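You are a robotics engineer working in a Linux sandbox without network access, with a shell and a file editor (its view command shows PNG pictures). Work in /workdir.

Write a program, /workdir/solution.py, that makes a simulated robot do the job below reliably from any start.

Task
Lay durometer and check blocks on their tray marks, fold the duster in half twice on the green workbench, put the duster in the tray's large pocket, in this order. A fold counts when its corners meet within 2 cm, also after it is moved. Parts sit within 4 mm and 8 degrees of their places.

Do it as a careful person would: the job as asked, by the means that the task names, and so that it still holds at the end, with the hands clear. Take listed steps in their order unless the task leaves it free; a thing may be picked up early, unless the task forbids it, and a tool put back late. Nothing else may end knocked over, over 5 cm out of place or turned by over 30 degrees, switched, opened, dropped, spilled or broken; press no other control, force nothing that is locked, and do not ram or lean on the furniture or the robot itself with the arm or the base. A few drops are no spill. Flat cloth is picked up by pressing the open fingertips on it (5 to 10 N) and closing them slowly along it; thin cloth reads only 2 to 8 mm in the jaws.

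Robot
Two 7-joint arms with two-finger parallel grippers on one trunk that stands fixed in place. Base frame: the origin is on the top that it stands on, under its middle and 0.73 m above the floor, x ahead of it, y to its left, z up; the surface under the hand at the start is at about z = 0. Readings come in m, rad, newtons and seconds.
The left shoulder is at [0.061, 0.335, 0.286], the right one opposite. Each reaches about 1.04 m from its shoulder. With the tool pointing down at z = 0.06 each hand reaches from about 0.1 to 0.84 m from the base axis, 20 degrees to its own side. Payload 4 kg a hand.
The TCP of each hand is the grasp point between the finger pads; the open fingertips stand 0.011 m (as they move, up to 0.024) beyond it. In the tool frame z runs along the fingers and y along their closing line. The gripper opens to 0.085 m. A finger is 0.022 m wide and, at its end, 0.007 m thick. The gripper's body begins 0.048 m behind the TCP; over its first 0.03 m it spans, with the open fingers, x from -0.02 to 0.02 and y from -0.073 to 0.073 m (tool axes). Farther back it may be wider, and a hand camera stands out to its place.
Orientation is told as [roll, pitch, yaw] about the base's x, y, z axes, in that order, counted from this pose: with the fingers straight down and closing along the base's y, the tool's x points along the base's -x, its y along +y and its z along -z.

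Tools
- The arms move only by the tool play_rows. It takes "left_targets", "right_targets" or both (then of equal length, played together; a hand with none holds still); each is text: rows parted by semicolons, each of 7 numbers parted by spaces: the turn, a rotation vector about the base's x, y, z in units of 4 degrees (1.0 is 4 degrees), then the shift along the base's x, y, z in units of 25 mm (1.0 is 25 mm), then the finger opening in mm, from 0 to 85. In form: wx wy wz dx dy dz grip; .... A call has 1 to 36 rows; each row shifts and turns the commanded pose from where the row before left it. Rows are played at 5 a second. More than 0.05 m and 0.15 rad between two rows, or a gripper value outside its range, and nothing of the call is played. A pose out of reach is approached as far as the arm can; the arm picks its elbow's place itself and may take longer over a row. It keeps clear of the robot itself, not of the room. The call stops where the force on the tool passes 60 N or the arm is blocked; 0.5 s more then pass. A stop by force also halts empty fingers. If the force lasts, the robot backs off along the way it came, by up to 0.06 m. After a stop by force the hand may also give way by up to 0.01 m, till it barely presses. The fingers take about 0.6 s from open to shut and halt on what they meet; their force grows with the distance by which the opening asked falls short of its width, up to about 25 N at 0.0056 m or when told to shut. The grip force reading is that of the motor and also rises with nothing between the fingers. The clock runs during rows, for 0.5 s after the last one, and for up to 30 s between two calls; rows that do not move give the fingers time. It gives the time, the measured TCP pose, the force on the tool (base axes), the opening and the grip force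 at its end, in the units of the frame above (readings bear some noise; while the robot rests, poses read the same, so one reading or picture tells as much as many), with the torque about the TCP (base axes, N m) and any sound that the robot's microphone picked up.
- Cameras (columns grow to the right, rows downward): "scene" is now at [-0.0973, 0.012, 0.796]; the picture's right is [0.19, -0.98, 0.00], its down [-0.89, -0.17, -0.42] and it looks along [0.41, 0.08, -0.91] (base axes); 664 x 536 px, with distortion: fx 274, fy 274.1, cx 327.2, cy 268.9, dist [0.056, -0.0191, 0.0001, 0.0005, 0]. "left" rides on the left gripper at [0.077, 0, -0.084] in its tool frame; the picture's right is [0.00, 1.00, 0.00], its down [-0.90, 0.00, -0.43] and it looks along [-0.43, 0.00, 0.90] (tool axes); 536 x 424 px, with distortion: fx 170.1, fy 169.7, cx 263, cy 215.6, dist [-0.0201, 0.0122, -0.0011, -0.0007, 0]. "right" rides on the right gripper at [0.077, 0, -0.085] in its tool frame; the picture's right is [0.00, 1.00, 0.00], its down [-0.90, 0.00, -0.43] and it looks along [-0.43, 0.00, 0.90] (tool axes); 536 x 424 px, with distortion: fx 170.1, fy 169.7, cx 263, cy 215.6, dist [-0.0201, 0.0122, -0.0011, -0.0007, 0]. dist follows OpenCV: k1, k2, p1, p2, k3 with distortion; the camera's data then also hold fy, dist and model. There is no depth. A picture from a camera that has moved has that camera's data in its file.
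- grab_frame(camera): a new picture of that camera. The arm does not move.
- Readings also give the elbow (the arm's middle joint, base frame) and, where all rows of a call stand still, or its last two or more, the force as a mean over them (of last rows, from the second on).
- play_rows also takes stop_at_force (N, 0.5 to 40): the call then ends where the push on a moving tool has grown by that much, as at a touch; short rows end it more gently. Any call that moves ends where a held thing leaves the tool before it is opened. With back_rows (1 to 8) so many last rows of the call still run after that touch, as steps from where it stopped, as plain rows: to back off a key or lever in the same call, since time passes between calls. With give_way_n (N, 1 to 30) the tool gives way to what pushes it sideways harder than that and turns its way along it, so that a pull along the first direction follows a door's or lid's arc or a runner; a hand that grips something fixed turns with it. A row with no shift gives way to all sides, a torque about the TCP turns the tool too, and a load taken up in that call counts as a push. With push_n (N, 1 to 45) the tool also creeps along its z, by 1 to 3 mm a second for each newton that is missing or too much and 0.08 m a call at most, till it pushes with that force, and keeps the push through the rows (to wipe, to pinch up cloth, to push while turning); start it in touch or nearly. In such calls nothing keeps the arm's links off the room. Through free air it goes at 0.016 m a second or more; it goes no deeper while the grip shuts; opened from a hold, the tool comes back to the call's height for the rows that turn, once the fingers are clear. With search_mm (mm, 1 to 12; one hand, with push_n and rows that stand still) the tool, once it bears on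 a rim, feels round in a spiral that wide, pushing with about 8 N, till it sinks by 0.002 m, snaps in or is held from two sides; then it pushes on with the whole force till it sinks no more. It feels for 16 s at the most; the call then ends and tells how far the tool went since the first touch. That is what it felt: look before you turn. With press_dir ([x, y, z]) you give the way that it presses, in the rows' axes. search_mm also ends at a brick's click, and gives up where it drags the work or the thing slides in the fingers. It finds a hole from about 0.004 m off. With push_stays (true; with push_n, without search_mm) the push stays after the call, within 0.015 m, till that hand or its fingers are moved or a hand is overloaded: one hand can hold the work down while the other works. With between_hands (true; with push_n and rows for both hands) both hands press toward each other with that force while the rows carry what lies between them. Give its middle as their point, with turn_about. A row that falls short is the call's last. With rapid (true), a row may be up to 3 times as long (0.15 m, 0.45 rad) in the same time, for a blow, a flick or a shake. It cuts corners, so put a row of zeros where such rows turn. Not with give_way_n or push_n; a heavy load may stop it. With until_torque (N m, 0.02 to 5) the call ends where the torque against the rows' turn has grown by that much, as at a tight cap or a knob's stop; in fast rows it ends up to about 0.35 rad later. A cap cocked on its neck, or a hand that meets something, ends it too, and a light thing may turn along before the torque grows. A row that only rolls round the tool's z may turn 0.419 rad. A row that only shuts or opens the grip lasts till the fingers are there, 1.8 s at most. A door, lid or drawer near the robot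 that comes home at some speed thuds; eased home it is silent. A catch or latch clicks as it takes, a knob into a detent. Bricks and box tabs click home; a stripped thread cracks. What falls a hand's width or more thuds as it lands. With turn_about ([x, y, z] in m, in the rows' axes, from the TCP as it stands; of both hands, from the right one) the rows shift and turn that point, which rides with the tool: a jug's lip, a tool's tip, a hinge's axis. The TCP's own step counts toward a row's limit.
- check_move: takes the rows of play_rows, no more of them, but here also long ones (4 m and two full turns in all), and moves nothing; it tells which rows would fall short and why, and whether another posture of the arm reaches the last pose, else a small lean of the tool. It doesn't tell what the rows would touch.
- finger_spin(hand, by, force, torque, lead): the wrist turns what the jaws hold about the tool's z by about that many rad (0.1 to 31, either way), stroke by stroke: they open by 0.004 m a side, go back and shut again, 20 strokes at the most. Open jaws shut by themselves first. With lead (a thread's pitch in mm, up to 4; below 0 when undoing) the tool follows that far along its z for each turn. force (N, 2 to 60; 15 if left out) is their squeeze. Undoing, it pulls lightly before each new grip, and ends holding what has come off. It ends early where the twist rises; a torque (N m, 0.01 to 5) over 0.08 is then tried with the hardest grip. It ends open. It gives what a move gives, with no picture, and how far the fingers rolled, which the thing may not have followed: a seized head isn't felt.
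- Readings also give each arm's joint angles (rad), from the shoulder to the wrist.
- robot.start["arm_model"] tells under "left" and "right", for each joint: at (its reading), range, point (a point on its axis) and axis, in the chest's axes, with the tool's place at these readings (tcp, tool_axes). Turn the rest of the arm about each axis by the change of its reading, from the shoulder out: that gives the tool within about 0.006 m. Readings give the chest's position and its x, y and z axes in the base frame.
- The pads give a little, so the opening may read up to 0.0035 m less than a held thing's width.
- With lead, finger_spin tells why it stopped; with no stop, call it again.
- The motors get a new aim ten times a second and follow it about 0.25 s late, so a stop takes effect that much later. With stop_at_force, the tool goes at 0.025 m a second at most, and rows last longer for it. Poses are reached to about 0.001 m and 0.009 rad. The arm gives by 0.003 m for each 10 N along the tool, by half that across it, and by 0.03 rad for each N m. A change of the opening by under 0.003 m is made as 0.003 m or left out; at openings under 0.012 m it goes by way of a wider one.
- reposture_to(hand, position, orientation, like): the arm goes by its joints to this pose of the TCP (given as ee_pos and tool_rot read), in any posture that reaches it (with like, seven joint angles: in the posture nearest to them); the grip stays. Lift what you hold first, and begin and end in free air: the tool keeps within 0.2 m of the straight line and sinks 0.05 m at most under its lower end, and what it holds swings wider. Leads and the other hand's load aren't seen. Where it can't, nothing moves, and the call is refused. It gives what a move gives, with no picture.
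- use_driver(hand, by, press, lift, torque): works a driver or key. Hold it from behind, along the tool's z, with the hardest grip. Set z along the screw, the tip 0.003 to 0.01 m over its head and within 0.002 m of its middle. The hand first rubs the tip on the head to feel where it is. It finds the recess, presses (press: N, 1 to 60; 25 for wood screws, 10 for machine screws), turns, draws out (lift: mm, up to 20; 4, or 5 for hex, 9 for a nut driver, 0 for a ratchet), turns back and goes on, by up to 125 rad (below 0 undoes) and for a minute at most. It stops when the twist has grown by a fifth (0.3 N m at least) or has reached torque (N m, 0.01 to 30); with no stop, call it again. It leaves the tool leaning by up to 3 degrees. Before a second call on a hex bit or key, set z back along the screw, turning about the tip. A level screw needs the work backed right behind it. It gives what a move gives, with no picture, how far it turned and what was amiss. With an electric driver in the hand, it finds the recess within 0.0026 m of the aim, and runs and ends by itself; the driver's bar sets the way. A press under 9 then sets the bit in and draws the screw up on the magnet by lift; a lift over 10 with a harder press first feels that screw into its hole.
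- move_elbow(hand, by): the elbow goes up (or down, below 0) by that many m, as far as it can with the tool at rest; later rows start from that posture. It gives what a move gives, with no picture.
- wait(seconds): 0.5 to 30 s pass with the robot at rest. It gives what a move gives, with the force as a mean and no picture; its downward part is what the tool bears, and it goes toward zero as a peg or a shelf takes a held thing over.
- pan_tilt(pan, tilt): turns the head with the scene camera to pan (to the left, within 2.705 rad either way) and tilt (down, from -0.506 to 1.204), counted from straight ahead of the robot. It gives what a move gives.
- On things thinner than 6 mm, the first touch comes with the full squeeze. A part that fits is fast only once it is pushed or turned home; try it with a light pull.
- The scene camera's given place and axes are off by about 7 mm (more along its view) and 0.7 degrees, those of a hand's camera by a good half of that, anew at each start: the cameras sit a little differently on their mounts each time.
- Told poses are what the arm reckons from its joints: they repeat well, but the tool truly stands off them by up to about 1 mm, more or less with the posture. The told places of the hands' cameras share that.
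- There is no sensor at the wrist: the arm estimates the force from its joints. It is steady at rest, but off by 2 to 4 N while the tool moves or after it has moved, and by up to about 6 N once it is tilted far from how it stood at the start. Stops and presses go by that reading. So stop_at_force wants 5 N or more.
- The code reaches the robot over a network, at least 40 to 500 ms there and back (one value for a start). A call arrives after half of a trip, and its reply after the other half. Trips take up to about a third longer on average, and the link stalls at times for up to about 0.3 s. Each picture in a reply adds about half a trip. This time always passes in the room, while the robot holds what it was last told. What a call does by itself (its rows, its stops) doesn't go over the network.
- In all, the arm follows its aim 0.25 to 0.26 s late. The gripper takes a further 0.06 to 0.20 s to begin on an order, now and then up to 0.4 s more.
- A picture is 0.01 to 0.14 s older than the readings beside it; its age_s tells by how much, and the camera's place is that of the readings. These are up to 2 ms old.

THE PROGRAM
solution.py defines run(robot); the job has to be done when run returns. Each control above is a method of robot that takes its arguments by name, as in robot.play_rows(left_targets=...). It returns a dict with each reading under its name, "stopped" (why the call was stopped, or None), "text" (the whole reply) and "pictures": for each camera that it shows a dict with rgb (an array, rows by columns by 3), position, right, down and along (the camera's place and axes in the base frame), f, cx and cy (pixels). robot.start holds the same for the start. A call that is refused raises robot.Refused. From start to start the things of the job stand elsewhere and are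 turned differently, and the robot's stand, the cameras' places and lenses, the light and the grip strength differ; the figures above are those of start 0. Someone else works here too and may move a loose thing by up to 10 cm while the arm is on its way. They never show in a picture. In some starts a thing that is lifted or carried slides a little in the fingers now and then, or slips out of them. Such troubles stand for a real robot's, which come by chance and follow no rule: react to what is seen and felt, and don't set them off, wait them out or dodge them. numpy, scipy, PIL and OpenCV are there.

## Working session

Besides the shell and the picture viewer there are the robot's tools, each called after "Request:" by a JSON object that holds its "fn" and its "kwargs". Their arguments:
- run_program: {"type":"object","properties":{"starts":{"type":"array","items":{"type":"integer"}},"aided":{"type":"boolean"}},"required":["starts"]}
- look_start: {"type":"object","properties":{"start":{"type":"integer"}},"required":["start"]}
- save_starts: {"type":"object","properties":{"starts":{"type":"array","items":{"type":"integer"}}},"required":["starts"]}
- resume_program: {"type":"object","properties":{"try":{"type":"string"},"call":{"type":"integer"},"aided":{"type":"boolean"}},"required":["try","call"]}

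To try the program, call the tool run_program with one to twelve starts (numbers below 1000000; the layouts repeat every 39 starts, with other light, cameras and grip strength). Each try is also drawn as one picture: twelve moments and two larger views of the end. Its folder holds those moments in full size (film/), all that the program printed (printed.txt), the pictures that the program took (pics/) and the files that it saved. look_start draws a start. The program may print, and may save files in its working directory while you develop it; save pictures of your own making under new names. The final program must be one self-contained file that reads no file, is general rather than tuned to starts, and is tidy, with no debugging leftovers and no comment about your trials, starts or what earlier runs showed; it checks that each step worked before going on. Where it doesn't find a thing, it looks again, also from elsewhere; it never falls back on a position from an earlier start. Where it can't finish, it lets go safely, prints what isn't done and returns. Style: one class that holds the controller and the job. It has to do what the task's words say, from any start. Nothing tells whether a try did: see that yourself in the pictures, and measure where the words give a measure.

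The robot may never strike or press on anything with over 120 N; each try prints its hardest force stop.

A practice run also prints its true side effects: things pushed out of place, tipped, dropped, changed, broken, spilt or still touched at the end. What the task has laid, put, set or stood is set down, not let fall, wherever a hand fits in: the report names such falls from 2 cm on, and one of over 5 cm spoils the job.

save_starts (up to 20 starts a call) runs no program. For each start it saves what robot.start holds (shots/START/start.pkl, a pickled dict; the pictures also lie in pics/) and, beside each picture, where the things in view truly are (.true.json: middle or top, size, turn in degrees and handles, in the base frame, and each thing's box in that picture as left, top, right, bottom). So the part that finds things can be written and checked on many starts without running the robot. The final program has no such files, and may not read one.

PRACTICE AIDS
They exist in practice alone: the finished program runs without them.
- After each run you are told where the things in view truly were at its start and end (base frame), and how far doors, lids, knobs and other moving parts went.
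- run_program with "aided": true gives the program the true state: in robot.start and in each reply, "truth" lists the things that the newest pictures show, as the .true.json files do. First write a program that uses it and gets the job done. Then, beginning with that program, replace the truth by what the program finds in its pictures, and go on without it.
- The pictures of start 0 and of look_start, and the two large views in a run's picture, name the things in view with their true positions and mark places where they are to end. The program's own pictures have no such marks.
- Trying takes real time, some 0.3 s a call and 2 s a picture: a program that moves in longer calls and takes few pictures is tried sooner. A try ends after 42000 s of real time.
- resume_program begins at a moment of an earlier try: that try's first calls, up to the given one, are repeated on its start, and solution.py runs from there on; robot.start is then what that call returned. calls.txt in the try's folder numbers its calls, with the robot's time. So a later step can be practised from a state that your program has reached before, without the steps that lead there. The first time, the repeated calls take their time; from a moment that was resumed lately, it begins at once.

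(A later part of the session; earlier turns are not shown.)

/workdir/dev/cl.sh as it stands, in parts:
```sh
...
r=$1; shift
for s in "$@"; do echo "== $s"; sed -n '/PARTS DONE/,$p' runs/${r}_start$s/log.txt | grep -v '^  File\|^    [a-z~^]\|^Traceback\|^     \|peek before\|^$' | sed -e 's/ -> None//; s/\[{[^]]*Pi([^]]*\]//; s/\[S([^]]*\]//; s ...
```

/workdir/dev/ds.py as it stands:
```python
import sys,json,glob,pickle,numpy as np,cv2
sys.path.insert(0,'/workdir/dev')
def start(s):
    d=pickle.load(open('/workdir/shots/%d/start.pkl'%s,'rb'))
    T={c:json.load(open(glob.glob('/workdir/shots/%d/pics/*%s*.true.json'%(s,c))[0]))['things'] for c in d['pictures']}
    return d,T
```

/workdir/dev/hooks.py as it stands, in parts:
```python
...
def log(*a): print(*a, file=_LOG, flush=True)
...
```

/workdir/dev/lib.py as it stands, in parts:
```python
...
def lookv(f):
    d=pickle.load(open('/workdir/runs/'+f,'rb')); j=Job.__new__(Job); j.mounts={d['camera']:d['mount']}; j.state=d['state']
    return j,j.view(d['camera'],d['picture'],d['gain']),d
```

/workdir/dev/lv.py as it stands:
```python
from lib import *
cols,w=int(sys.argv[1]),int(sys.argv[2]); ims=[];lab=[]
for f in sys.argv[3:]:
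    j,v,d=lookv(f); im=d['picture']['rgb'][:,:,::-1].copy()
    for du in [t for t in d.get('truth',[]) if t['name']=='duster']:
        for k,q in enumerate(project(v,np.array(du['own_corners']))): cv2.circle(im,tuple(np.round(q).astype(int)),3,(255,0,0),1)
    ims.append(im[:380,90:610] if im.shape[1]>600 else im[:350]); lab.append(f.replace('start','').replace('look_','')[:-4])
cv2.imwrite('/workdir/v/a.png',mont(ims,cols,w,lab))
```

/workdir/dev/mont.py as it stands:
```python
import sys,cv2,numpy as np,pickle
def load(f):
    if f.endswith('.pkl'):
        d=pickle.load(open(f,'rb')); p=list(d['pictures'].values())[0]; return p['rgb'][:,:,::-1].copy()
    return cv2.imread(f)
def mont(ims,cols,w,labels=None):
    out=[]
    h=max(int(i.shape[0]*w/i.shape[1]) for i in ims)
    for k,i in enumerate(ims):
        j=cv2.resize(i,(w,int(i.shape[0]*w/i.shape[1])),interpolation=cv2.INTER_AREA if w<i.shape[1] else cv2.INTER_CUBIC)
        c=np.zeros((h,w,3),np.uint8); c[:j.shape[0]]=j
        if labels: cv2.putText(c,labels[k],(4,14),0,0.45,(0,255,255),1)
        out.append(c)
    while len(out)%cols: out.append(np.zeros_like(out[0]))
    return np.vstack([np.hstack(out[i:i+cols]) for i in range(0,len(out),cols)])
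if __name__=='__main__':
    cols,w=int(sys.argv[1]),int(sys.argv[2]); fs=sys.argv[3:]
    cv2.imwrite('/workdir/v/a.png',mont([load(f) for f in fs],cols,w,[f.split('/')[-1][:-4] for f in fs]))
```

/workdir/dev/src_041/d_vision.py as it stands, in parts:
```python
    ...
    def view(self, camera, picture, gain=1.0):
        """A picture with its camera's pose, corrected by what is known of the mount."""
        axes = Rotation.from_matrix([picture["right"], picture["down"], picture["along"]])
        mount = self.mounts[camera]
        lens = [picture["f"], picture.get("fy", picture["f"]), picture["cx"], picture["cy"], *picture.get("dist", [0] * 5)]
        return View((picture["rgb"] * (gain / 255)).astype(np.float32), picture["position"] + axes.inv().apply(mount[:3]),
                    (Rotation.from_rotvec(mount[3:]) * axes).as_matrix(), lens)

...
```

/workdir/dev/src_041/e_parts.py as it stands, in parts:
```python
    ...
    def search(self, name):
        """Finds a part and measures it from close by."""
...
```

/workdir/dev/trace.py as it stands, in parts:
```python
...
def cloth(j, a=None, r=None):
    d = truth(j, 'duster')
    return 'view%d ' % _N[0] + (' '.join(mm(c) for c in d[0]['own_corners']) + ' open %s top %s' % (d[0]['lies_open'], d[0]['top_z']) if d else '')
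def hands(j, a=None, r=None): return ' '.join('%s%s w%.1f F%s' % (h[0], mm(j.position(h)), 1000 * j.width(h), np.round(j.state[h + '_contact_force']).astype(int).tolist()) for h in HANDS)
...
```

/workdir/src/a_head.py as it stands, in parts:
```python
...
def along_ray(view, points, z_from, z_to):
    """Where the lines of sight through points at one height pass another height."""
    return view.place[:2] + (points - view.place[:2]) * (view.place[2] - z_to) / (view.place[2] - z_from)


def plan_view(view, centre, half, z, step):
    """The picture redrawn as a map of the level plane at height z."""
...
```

View /workdir/v/a.png

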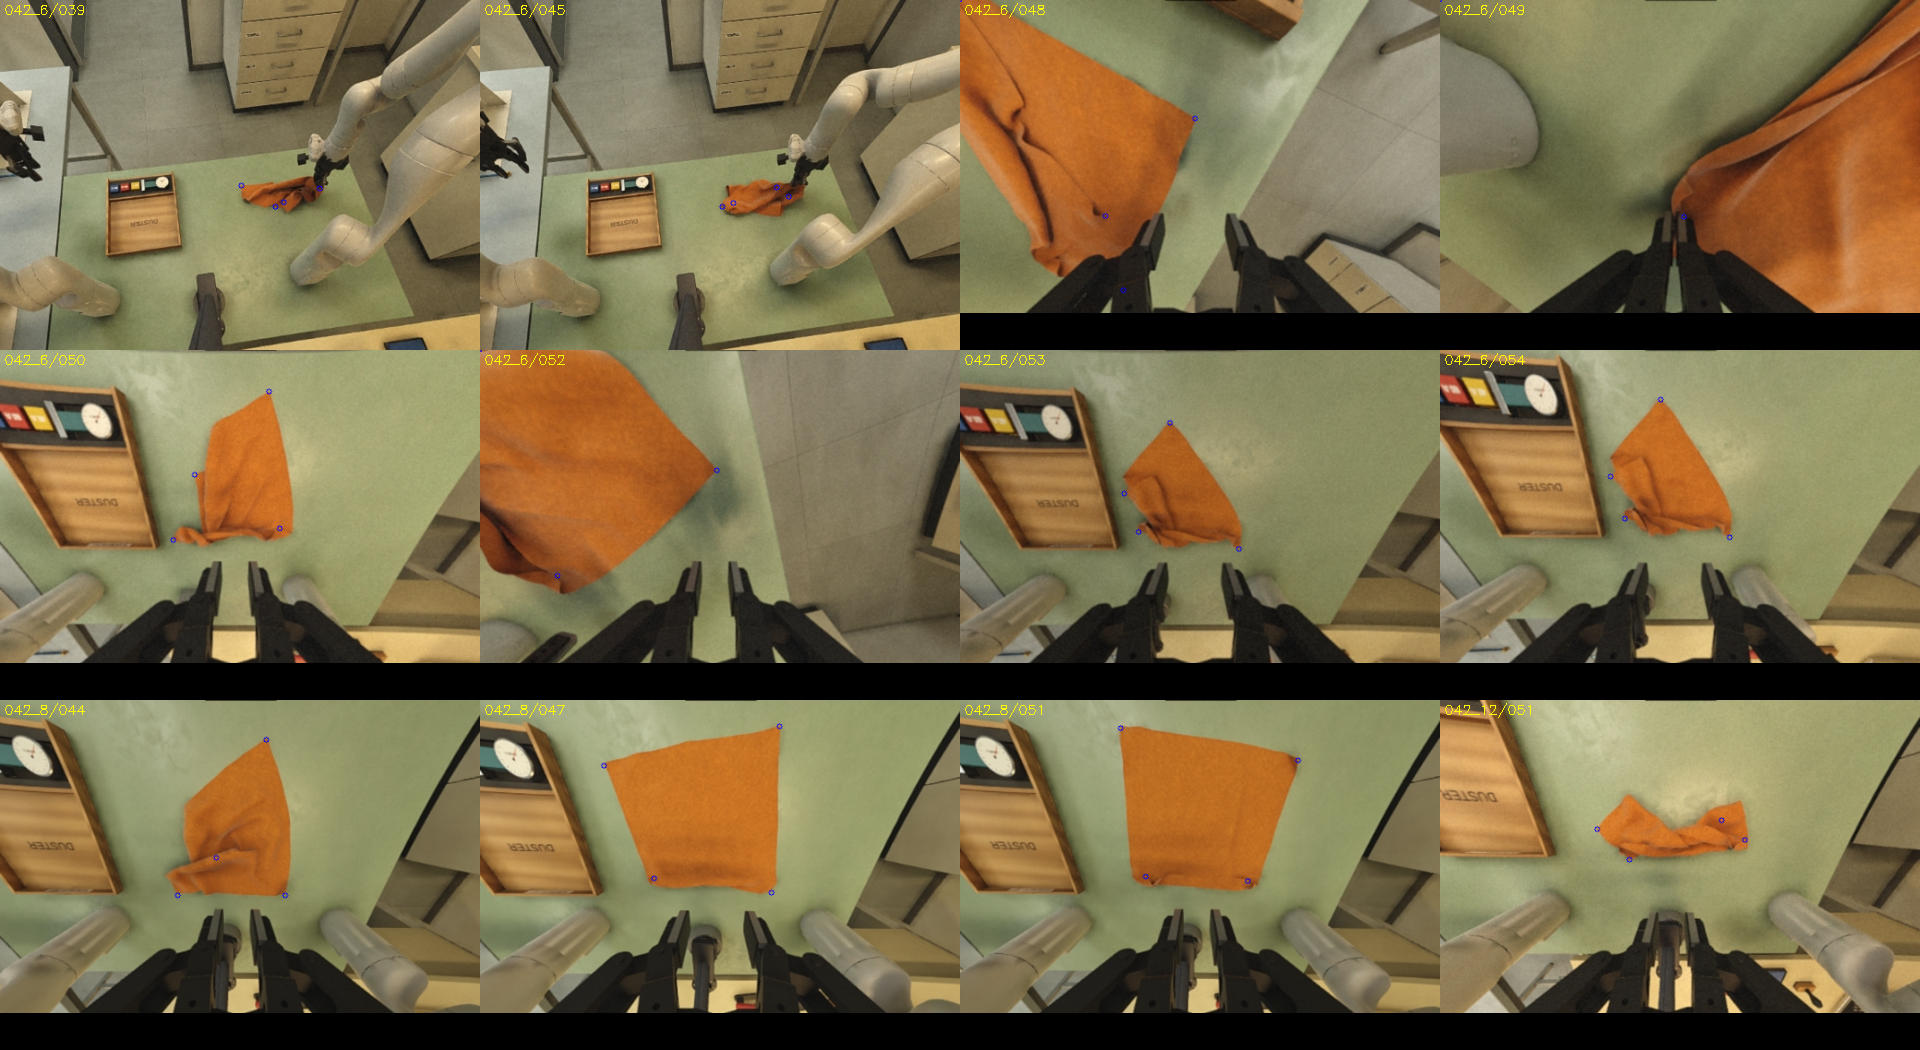

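```bash
cd /workdir/dev; cat lib.py; cat > t_h2.py <<'E'
from lib import *
import glob,re
ims=[];lab=[]
for s in [2,3,5,6,8,10,12,13,14,21]:
    L=open('/workdir/runs/042_start%d/log.txt'%s).read().split('PARTS DONE')[1]
    n=int(re.search(r' sheet .*?view(\d+)',L).group(1))
    j,v,d=lookv('042_start%d/look_%03d.pkl'%(s,n))
    C=np.array([t for t in d['truth'] if t['name']=='duster'][0]['own_corners'])
    c=C.mean(0)[:2]
    p=plan_view(v,c,0.16,0.005,0.0008)
    im=(np.clip(p.rgb*1.2,0,1)*255).astype(np.uint8)[::-1,::-1,::-1].copy()
    for k,q in enumerate(C):
        q2=along_ray(v,q[:2],q[2],0.005)
        u=((c+0.16-q2)/0.0008).astype(int)
        cv2.circle(im,(int(u[1]),int(u[0])),4,(255,0,0),1); cv2.putText(im,'%d:%d'%(k,1000*q[2]),(int(u[1])+4,int(u[0])),0,0.4,(255,255,255))
    ims.append(im);lab.append(str(s))
cv2.imwrite('/workdir/v/a.png',mont(ims,5,390,lab))
E
python3 t_h2.py
```

```text
import sys,glob,json,os,pickle
import numpy as np,cv2
np.set_printoptions(precision=4,suppress=True,linewidth=200)
src=''.join(open(f).read() for f in sorted(glob.glob('/workdir/src/[a-y]_*.py')))
exec(compile(src,'sol','exec'),globals())
sys.path.insert(0,'/workdir/dev')
from ds import start
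from mont import mont
class Fake:
    def __init__(s,d): s.start=d
def job(s):
    d,T=start(s); return Job(Fake(d)),d,T
def loadpic(f):
    p=json.load(open(f[:-4]+'.json')); p['rgb']=cv2.imread(f)[:,:,::-1]; return p
def bgr(x): return (np.clip(x,0,1)[:,:,::-1]*255).astype(np.uint8)
def lookv(f):
    d=pickle.load(open('/workdir/runs/'+f,'rb')); j=Job.__new__(Job); j.mounts={d['camera']:d['mount']}; j.state=d['state']
    return j,j.view(d['camera'],d['picture'],d['gain']),d
```

View /workdir/v/a.png

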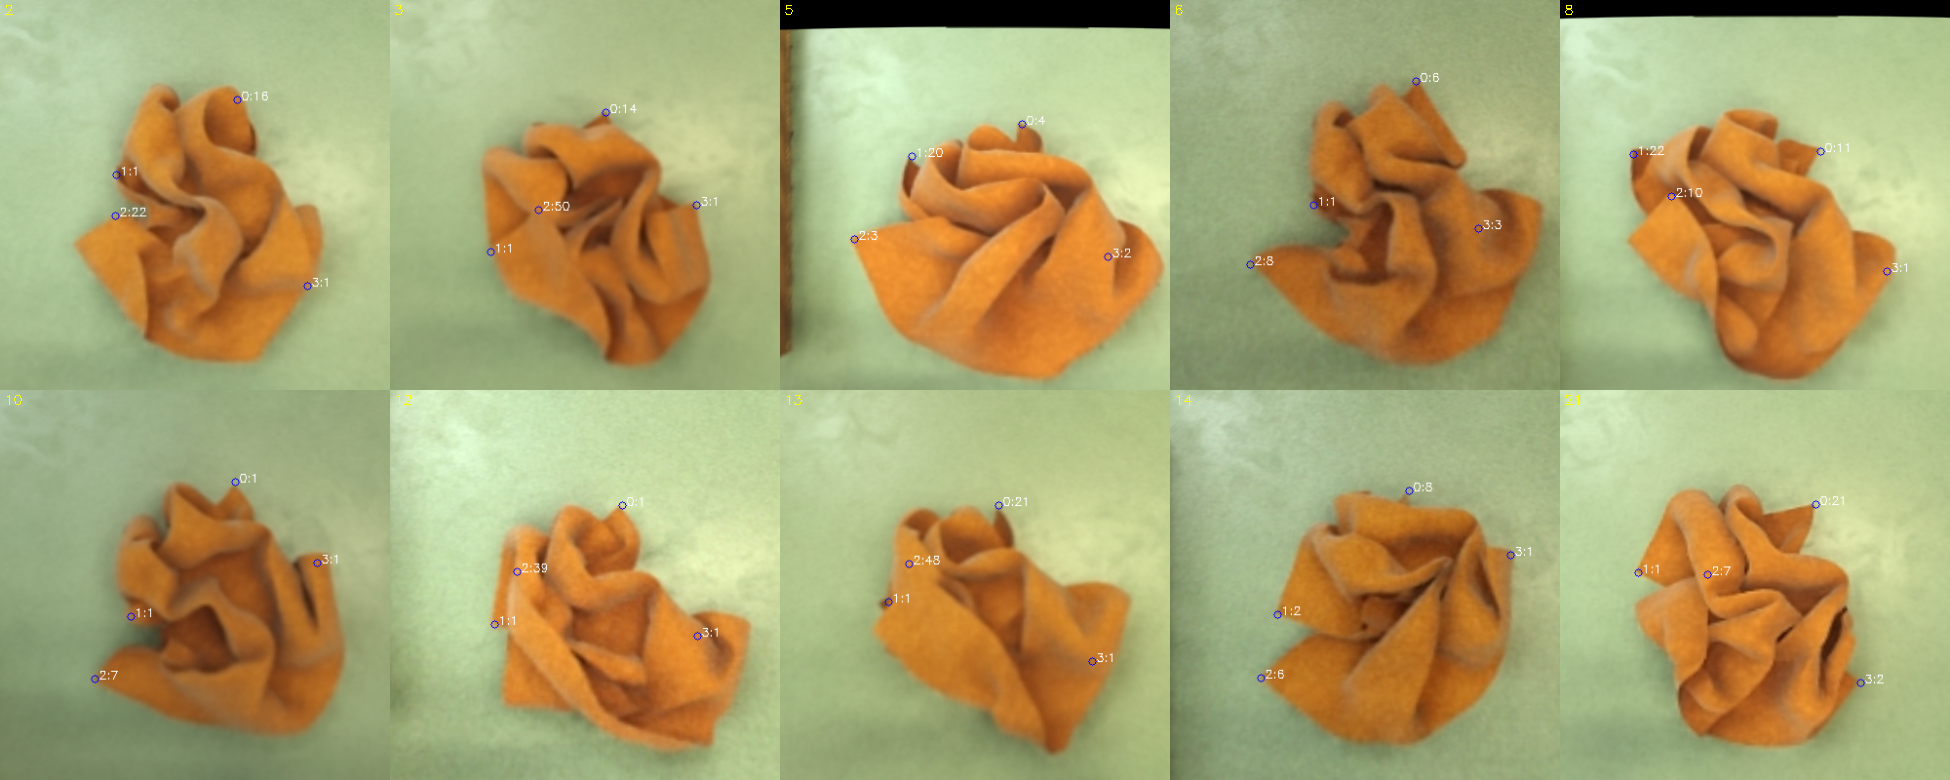

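```bash
cd /workdir/dev; python3 lv.py 3 640 042_start13/look_050.pkl 042_start13/look_053.pkl 042_start13/look_055.pkl 042_start13/look_056.pkl 042_start13/look_058.pkl 042_start13/look_059.pkl 042_start13/look_060.pkl 042_start13/look_061.pkl 042_start13/look_057.pkl; cat mock.py | head -80; grep -c . ../runs/042_start13/calls.txt; tail -30 ../runs/042_start13/calls.txt | cut -c1-150
```

```text
from lib import *
def poly(P):
    P=np.array(P,float); return np.vstack([np.linspace(a,b,max(2,int(distance(a,b)/0.0015)),endpoint=False) for a,b in zip(P,np.roll(P,-1,0))])
class Mock(Job):
    def setup(j,xc,yc):
        j.P={h:Job(j.robot).pose(h) for h in HANDS}; j.far_edge=xc+.34; j.bench=rectangle(np.array([xc,yc]),np.array([.34,.55]),0); j.tray=Place(np.array([xc+.14,yc+.262]),PI/2,0)
        j.shape=poly(rectangle(np.array([xc+.12,yc-.1]),.09,.3)); j.rep={}; j.stage=''; j.state['stopped']=None; j.w=.0019; j.rows=0; j.taut=.26
    def pose(j,h): return j.P[h].copy()
    def position(j,h): return j.P[h][:3].copy()
    def width(j,h): return max(j.w,j.grip[h]/1000)
    def raise_elbow(j,h): pass
    def look(j,c): return None
    def outline(j,*a): return j.shape
    def play(j,rows,**o):
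        n=len(next(iter(rows.values()))); j.rows+=n+3
        for h,R in rows.items():
            R=np.array(R); assert np.linalg.norm(R[:,3:6],axis=1).max()<=2 and np.linalg.norm(R[:,:3],axis=1).max()*4<=8.59,(j.stage,R)
            j.P[h]=j.aim[h].copy(); p=j.P[h]; r=j.rep.setdefault(j.stage,{}).setdefault(h[0],[0,0,0,9])
            r[:]=max(r[0],np.linalg.norm(p[4:])),max(r[1],j.strain(h,p[:3],p[4:])),max(r[2],abs(j.twist(h))),r[3]
        return True
    def held(j,points,height,yaws=None):
        g=Job.held(j,points,height,yaws)
        for h,(p,y,_,t) in g.items():
            r=j.rep.setdefault(j.stage,{}).setdefault(h[0],[0,0,0,9])
            r[:]=max(r[0],np.linalg.norm(t)),max(r[1],j.strain(h,p,t)),max(r[2],abs((j.P[h][3] if y is None else y)-j.easy_yaw(h,p))),r[3]
        return g
    def tauten(j,most): return Job.tauten(j,min(most,j.taut))
def script(j):
    j.stage='trail'; s=j.locate(); j.trail(s.edge,.3); p=j.position('right')[:2]
    j.shape=poly([p,p+(.1,.17),p+(0,.28),p+(-.1,.17)]); j.taut=.36
    j.stage='drape'; e=j.drape(); l=unit(e['right']-e['left']); j.shape=poly([e['left'],e['left']+.2*l+.23*normal(l),e['left']+.46*l]); j.taut=.265
    j.stage='apex'; j.take_apex(e)
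    j.stage='lay'; m=j.lay_flat({'right':False}); j.shape=poly(rectangle(m,.165,.03))
    j.stage='comb'; s=j.sheet(m); assert j.is_square(s) and not j.blunt(s),s.corners
    j.comb(s.corners[1]); j.comb(s.corners[2])
    j.stage='relay'; pair=j.adjacent_corners(s.edge,False); j.take_corners(j.examine(pair[0])); j.lay_flat(dict.fromkeys(HANDS,pair[1])); s=j.sheet(m)
    j.stage='f1'; oe=j.over_edge
    def over(*a): j.shape=poly(rectangle(np.array([.47-.165,j.workplace()]),.165,.02)); return oe(*a)
    j.over_edge=over; m=j.fold_once(s); j.shape=poly(rectangle(m,np.array([.0825,.165]),.02)); j.w=.004
    j.stage='f2'; m=j.fold_again(j.sheet(m,.2)); j.shape=poly(rectangle(m,.08,.02))
    j.stage='stow'; j.stow(j.sheet(m,.2)); j.put_down(); j.grip['left']=0; j.put_down(); j.grip={h:0 for h in HANDS}; j.put_down()
if __name__=='__main__':
  for xc,yc in [(.17,.133),(.27,.133),(.27,-.117),(.17,-.117),(.22,-.167)]:
    d,T=start(0); j=Mock(Fake(d)); j.setup(xc,yc); script(j)
    print(xc,yc,'t',j.rows/5)
    print('   ',' | '.join(k+' '+' '.join('%s:%.2f%s/%.1f'%(h,r[0],'!%.3f'%r[1] if r[1]>.002 else '',r[2]) for h,r in v.items()) for k,v in j.rep.items()))
246
217 424.6 s play_rows
218 424.8 s grab_frame
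219 428.2 s play_rows
220 428.6 s grab_frame
221 428.8 s grab_frame
222 433.6 s play_rows
223 435.7 s play_rows
224 440.0 s play_rows
225 444.0 s play_rows
226 444.2 s grab_frame
227 444.5 s grab_frame
228 446.3 s play_rows
229 450.6 s play_rows
230 451.8 s play_rows
231 453.1 s play_rows
232 454.9 s play_rows
233 458.8 s play_rows
234 462.0 s play_rows
235 462.1 s grab_frame
236 462.4 s grab_frame
237 464.2 s play_rows
238 468.6 s play_rows
239 469.7 s play_rows
240 470.9 s play_rows
241 472.8 s play_rows
242 477.3 s play_rows
243 481.5 s play_rows
244 481.7 s grab_frame
245 482.0 s grab_frame
246 483.8 s play_rows
```

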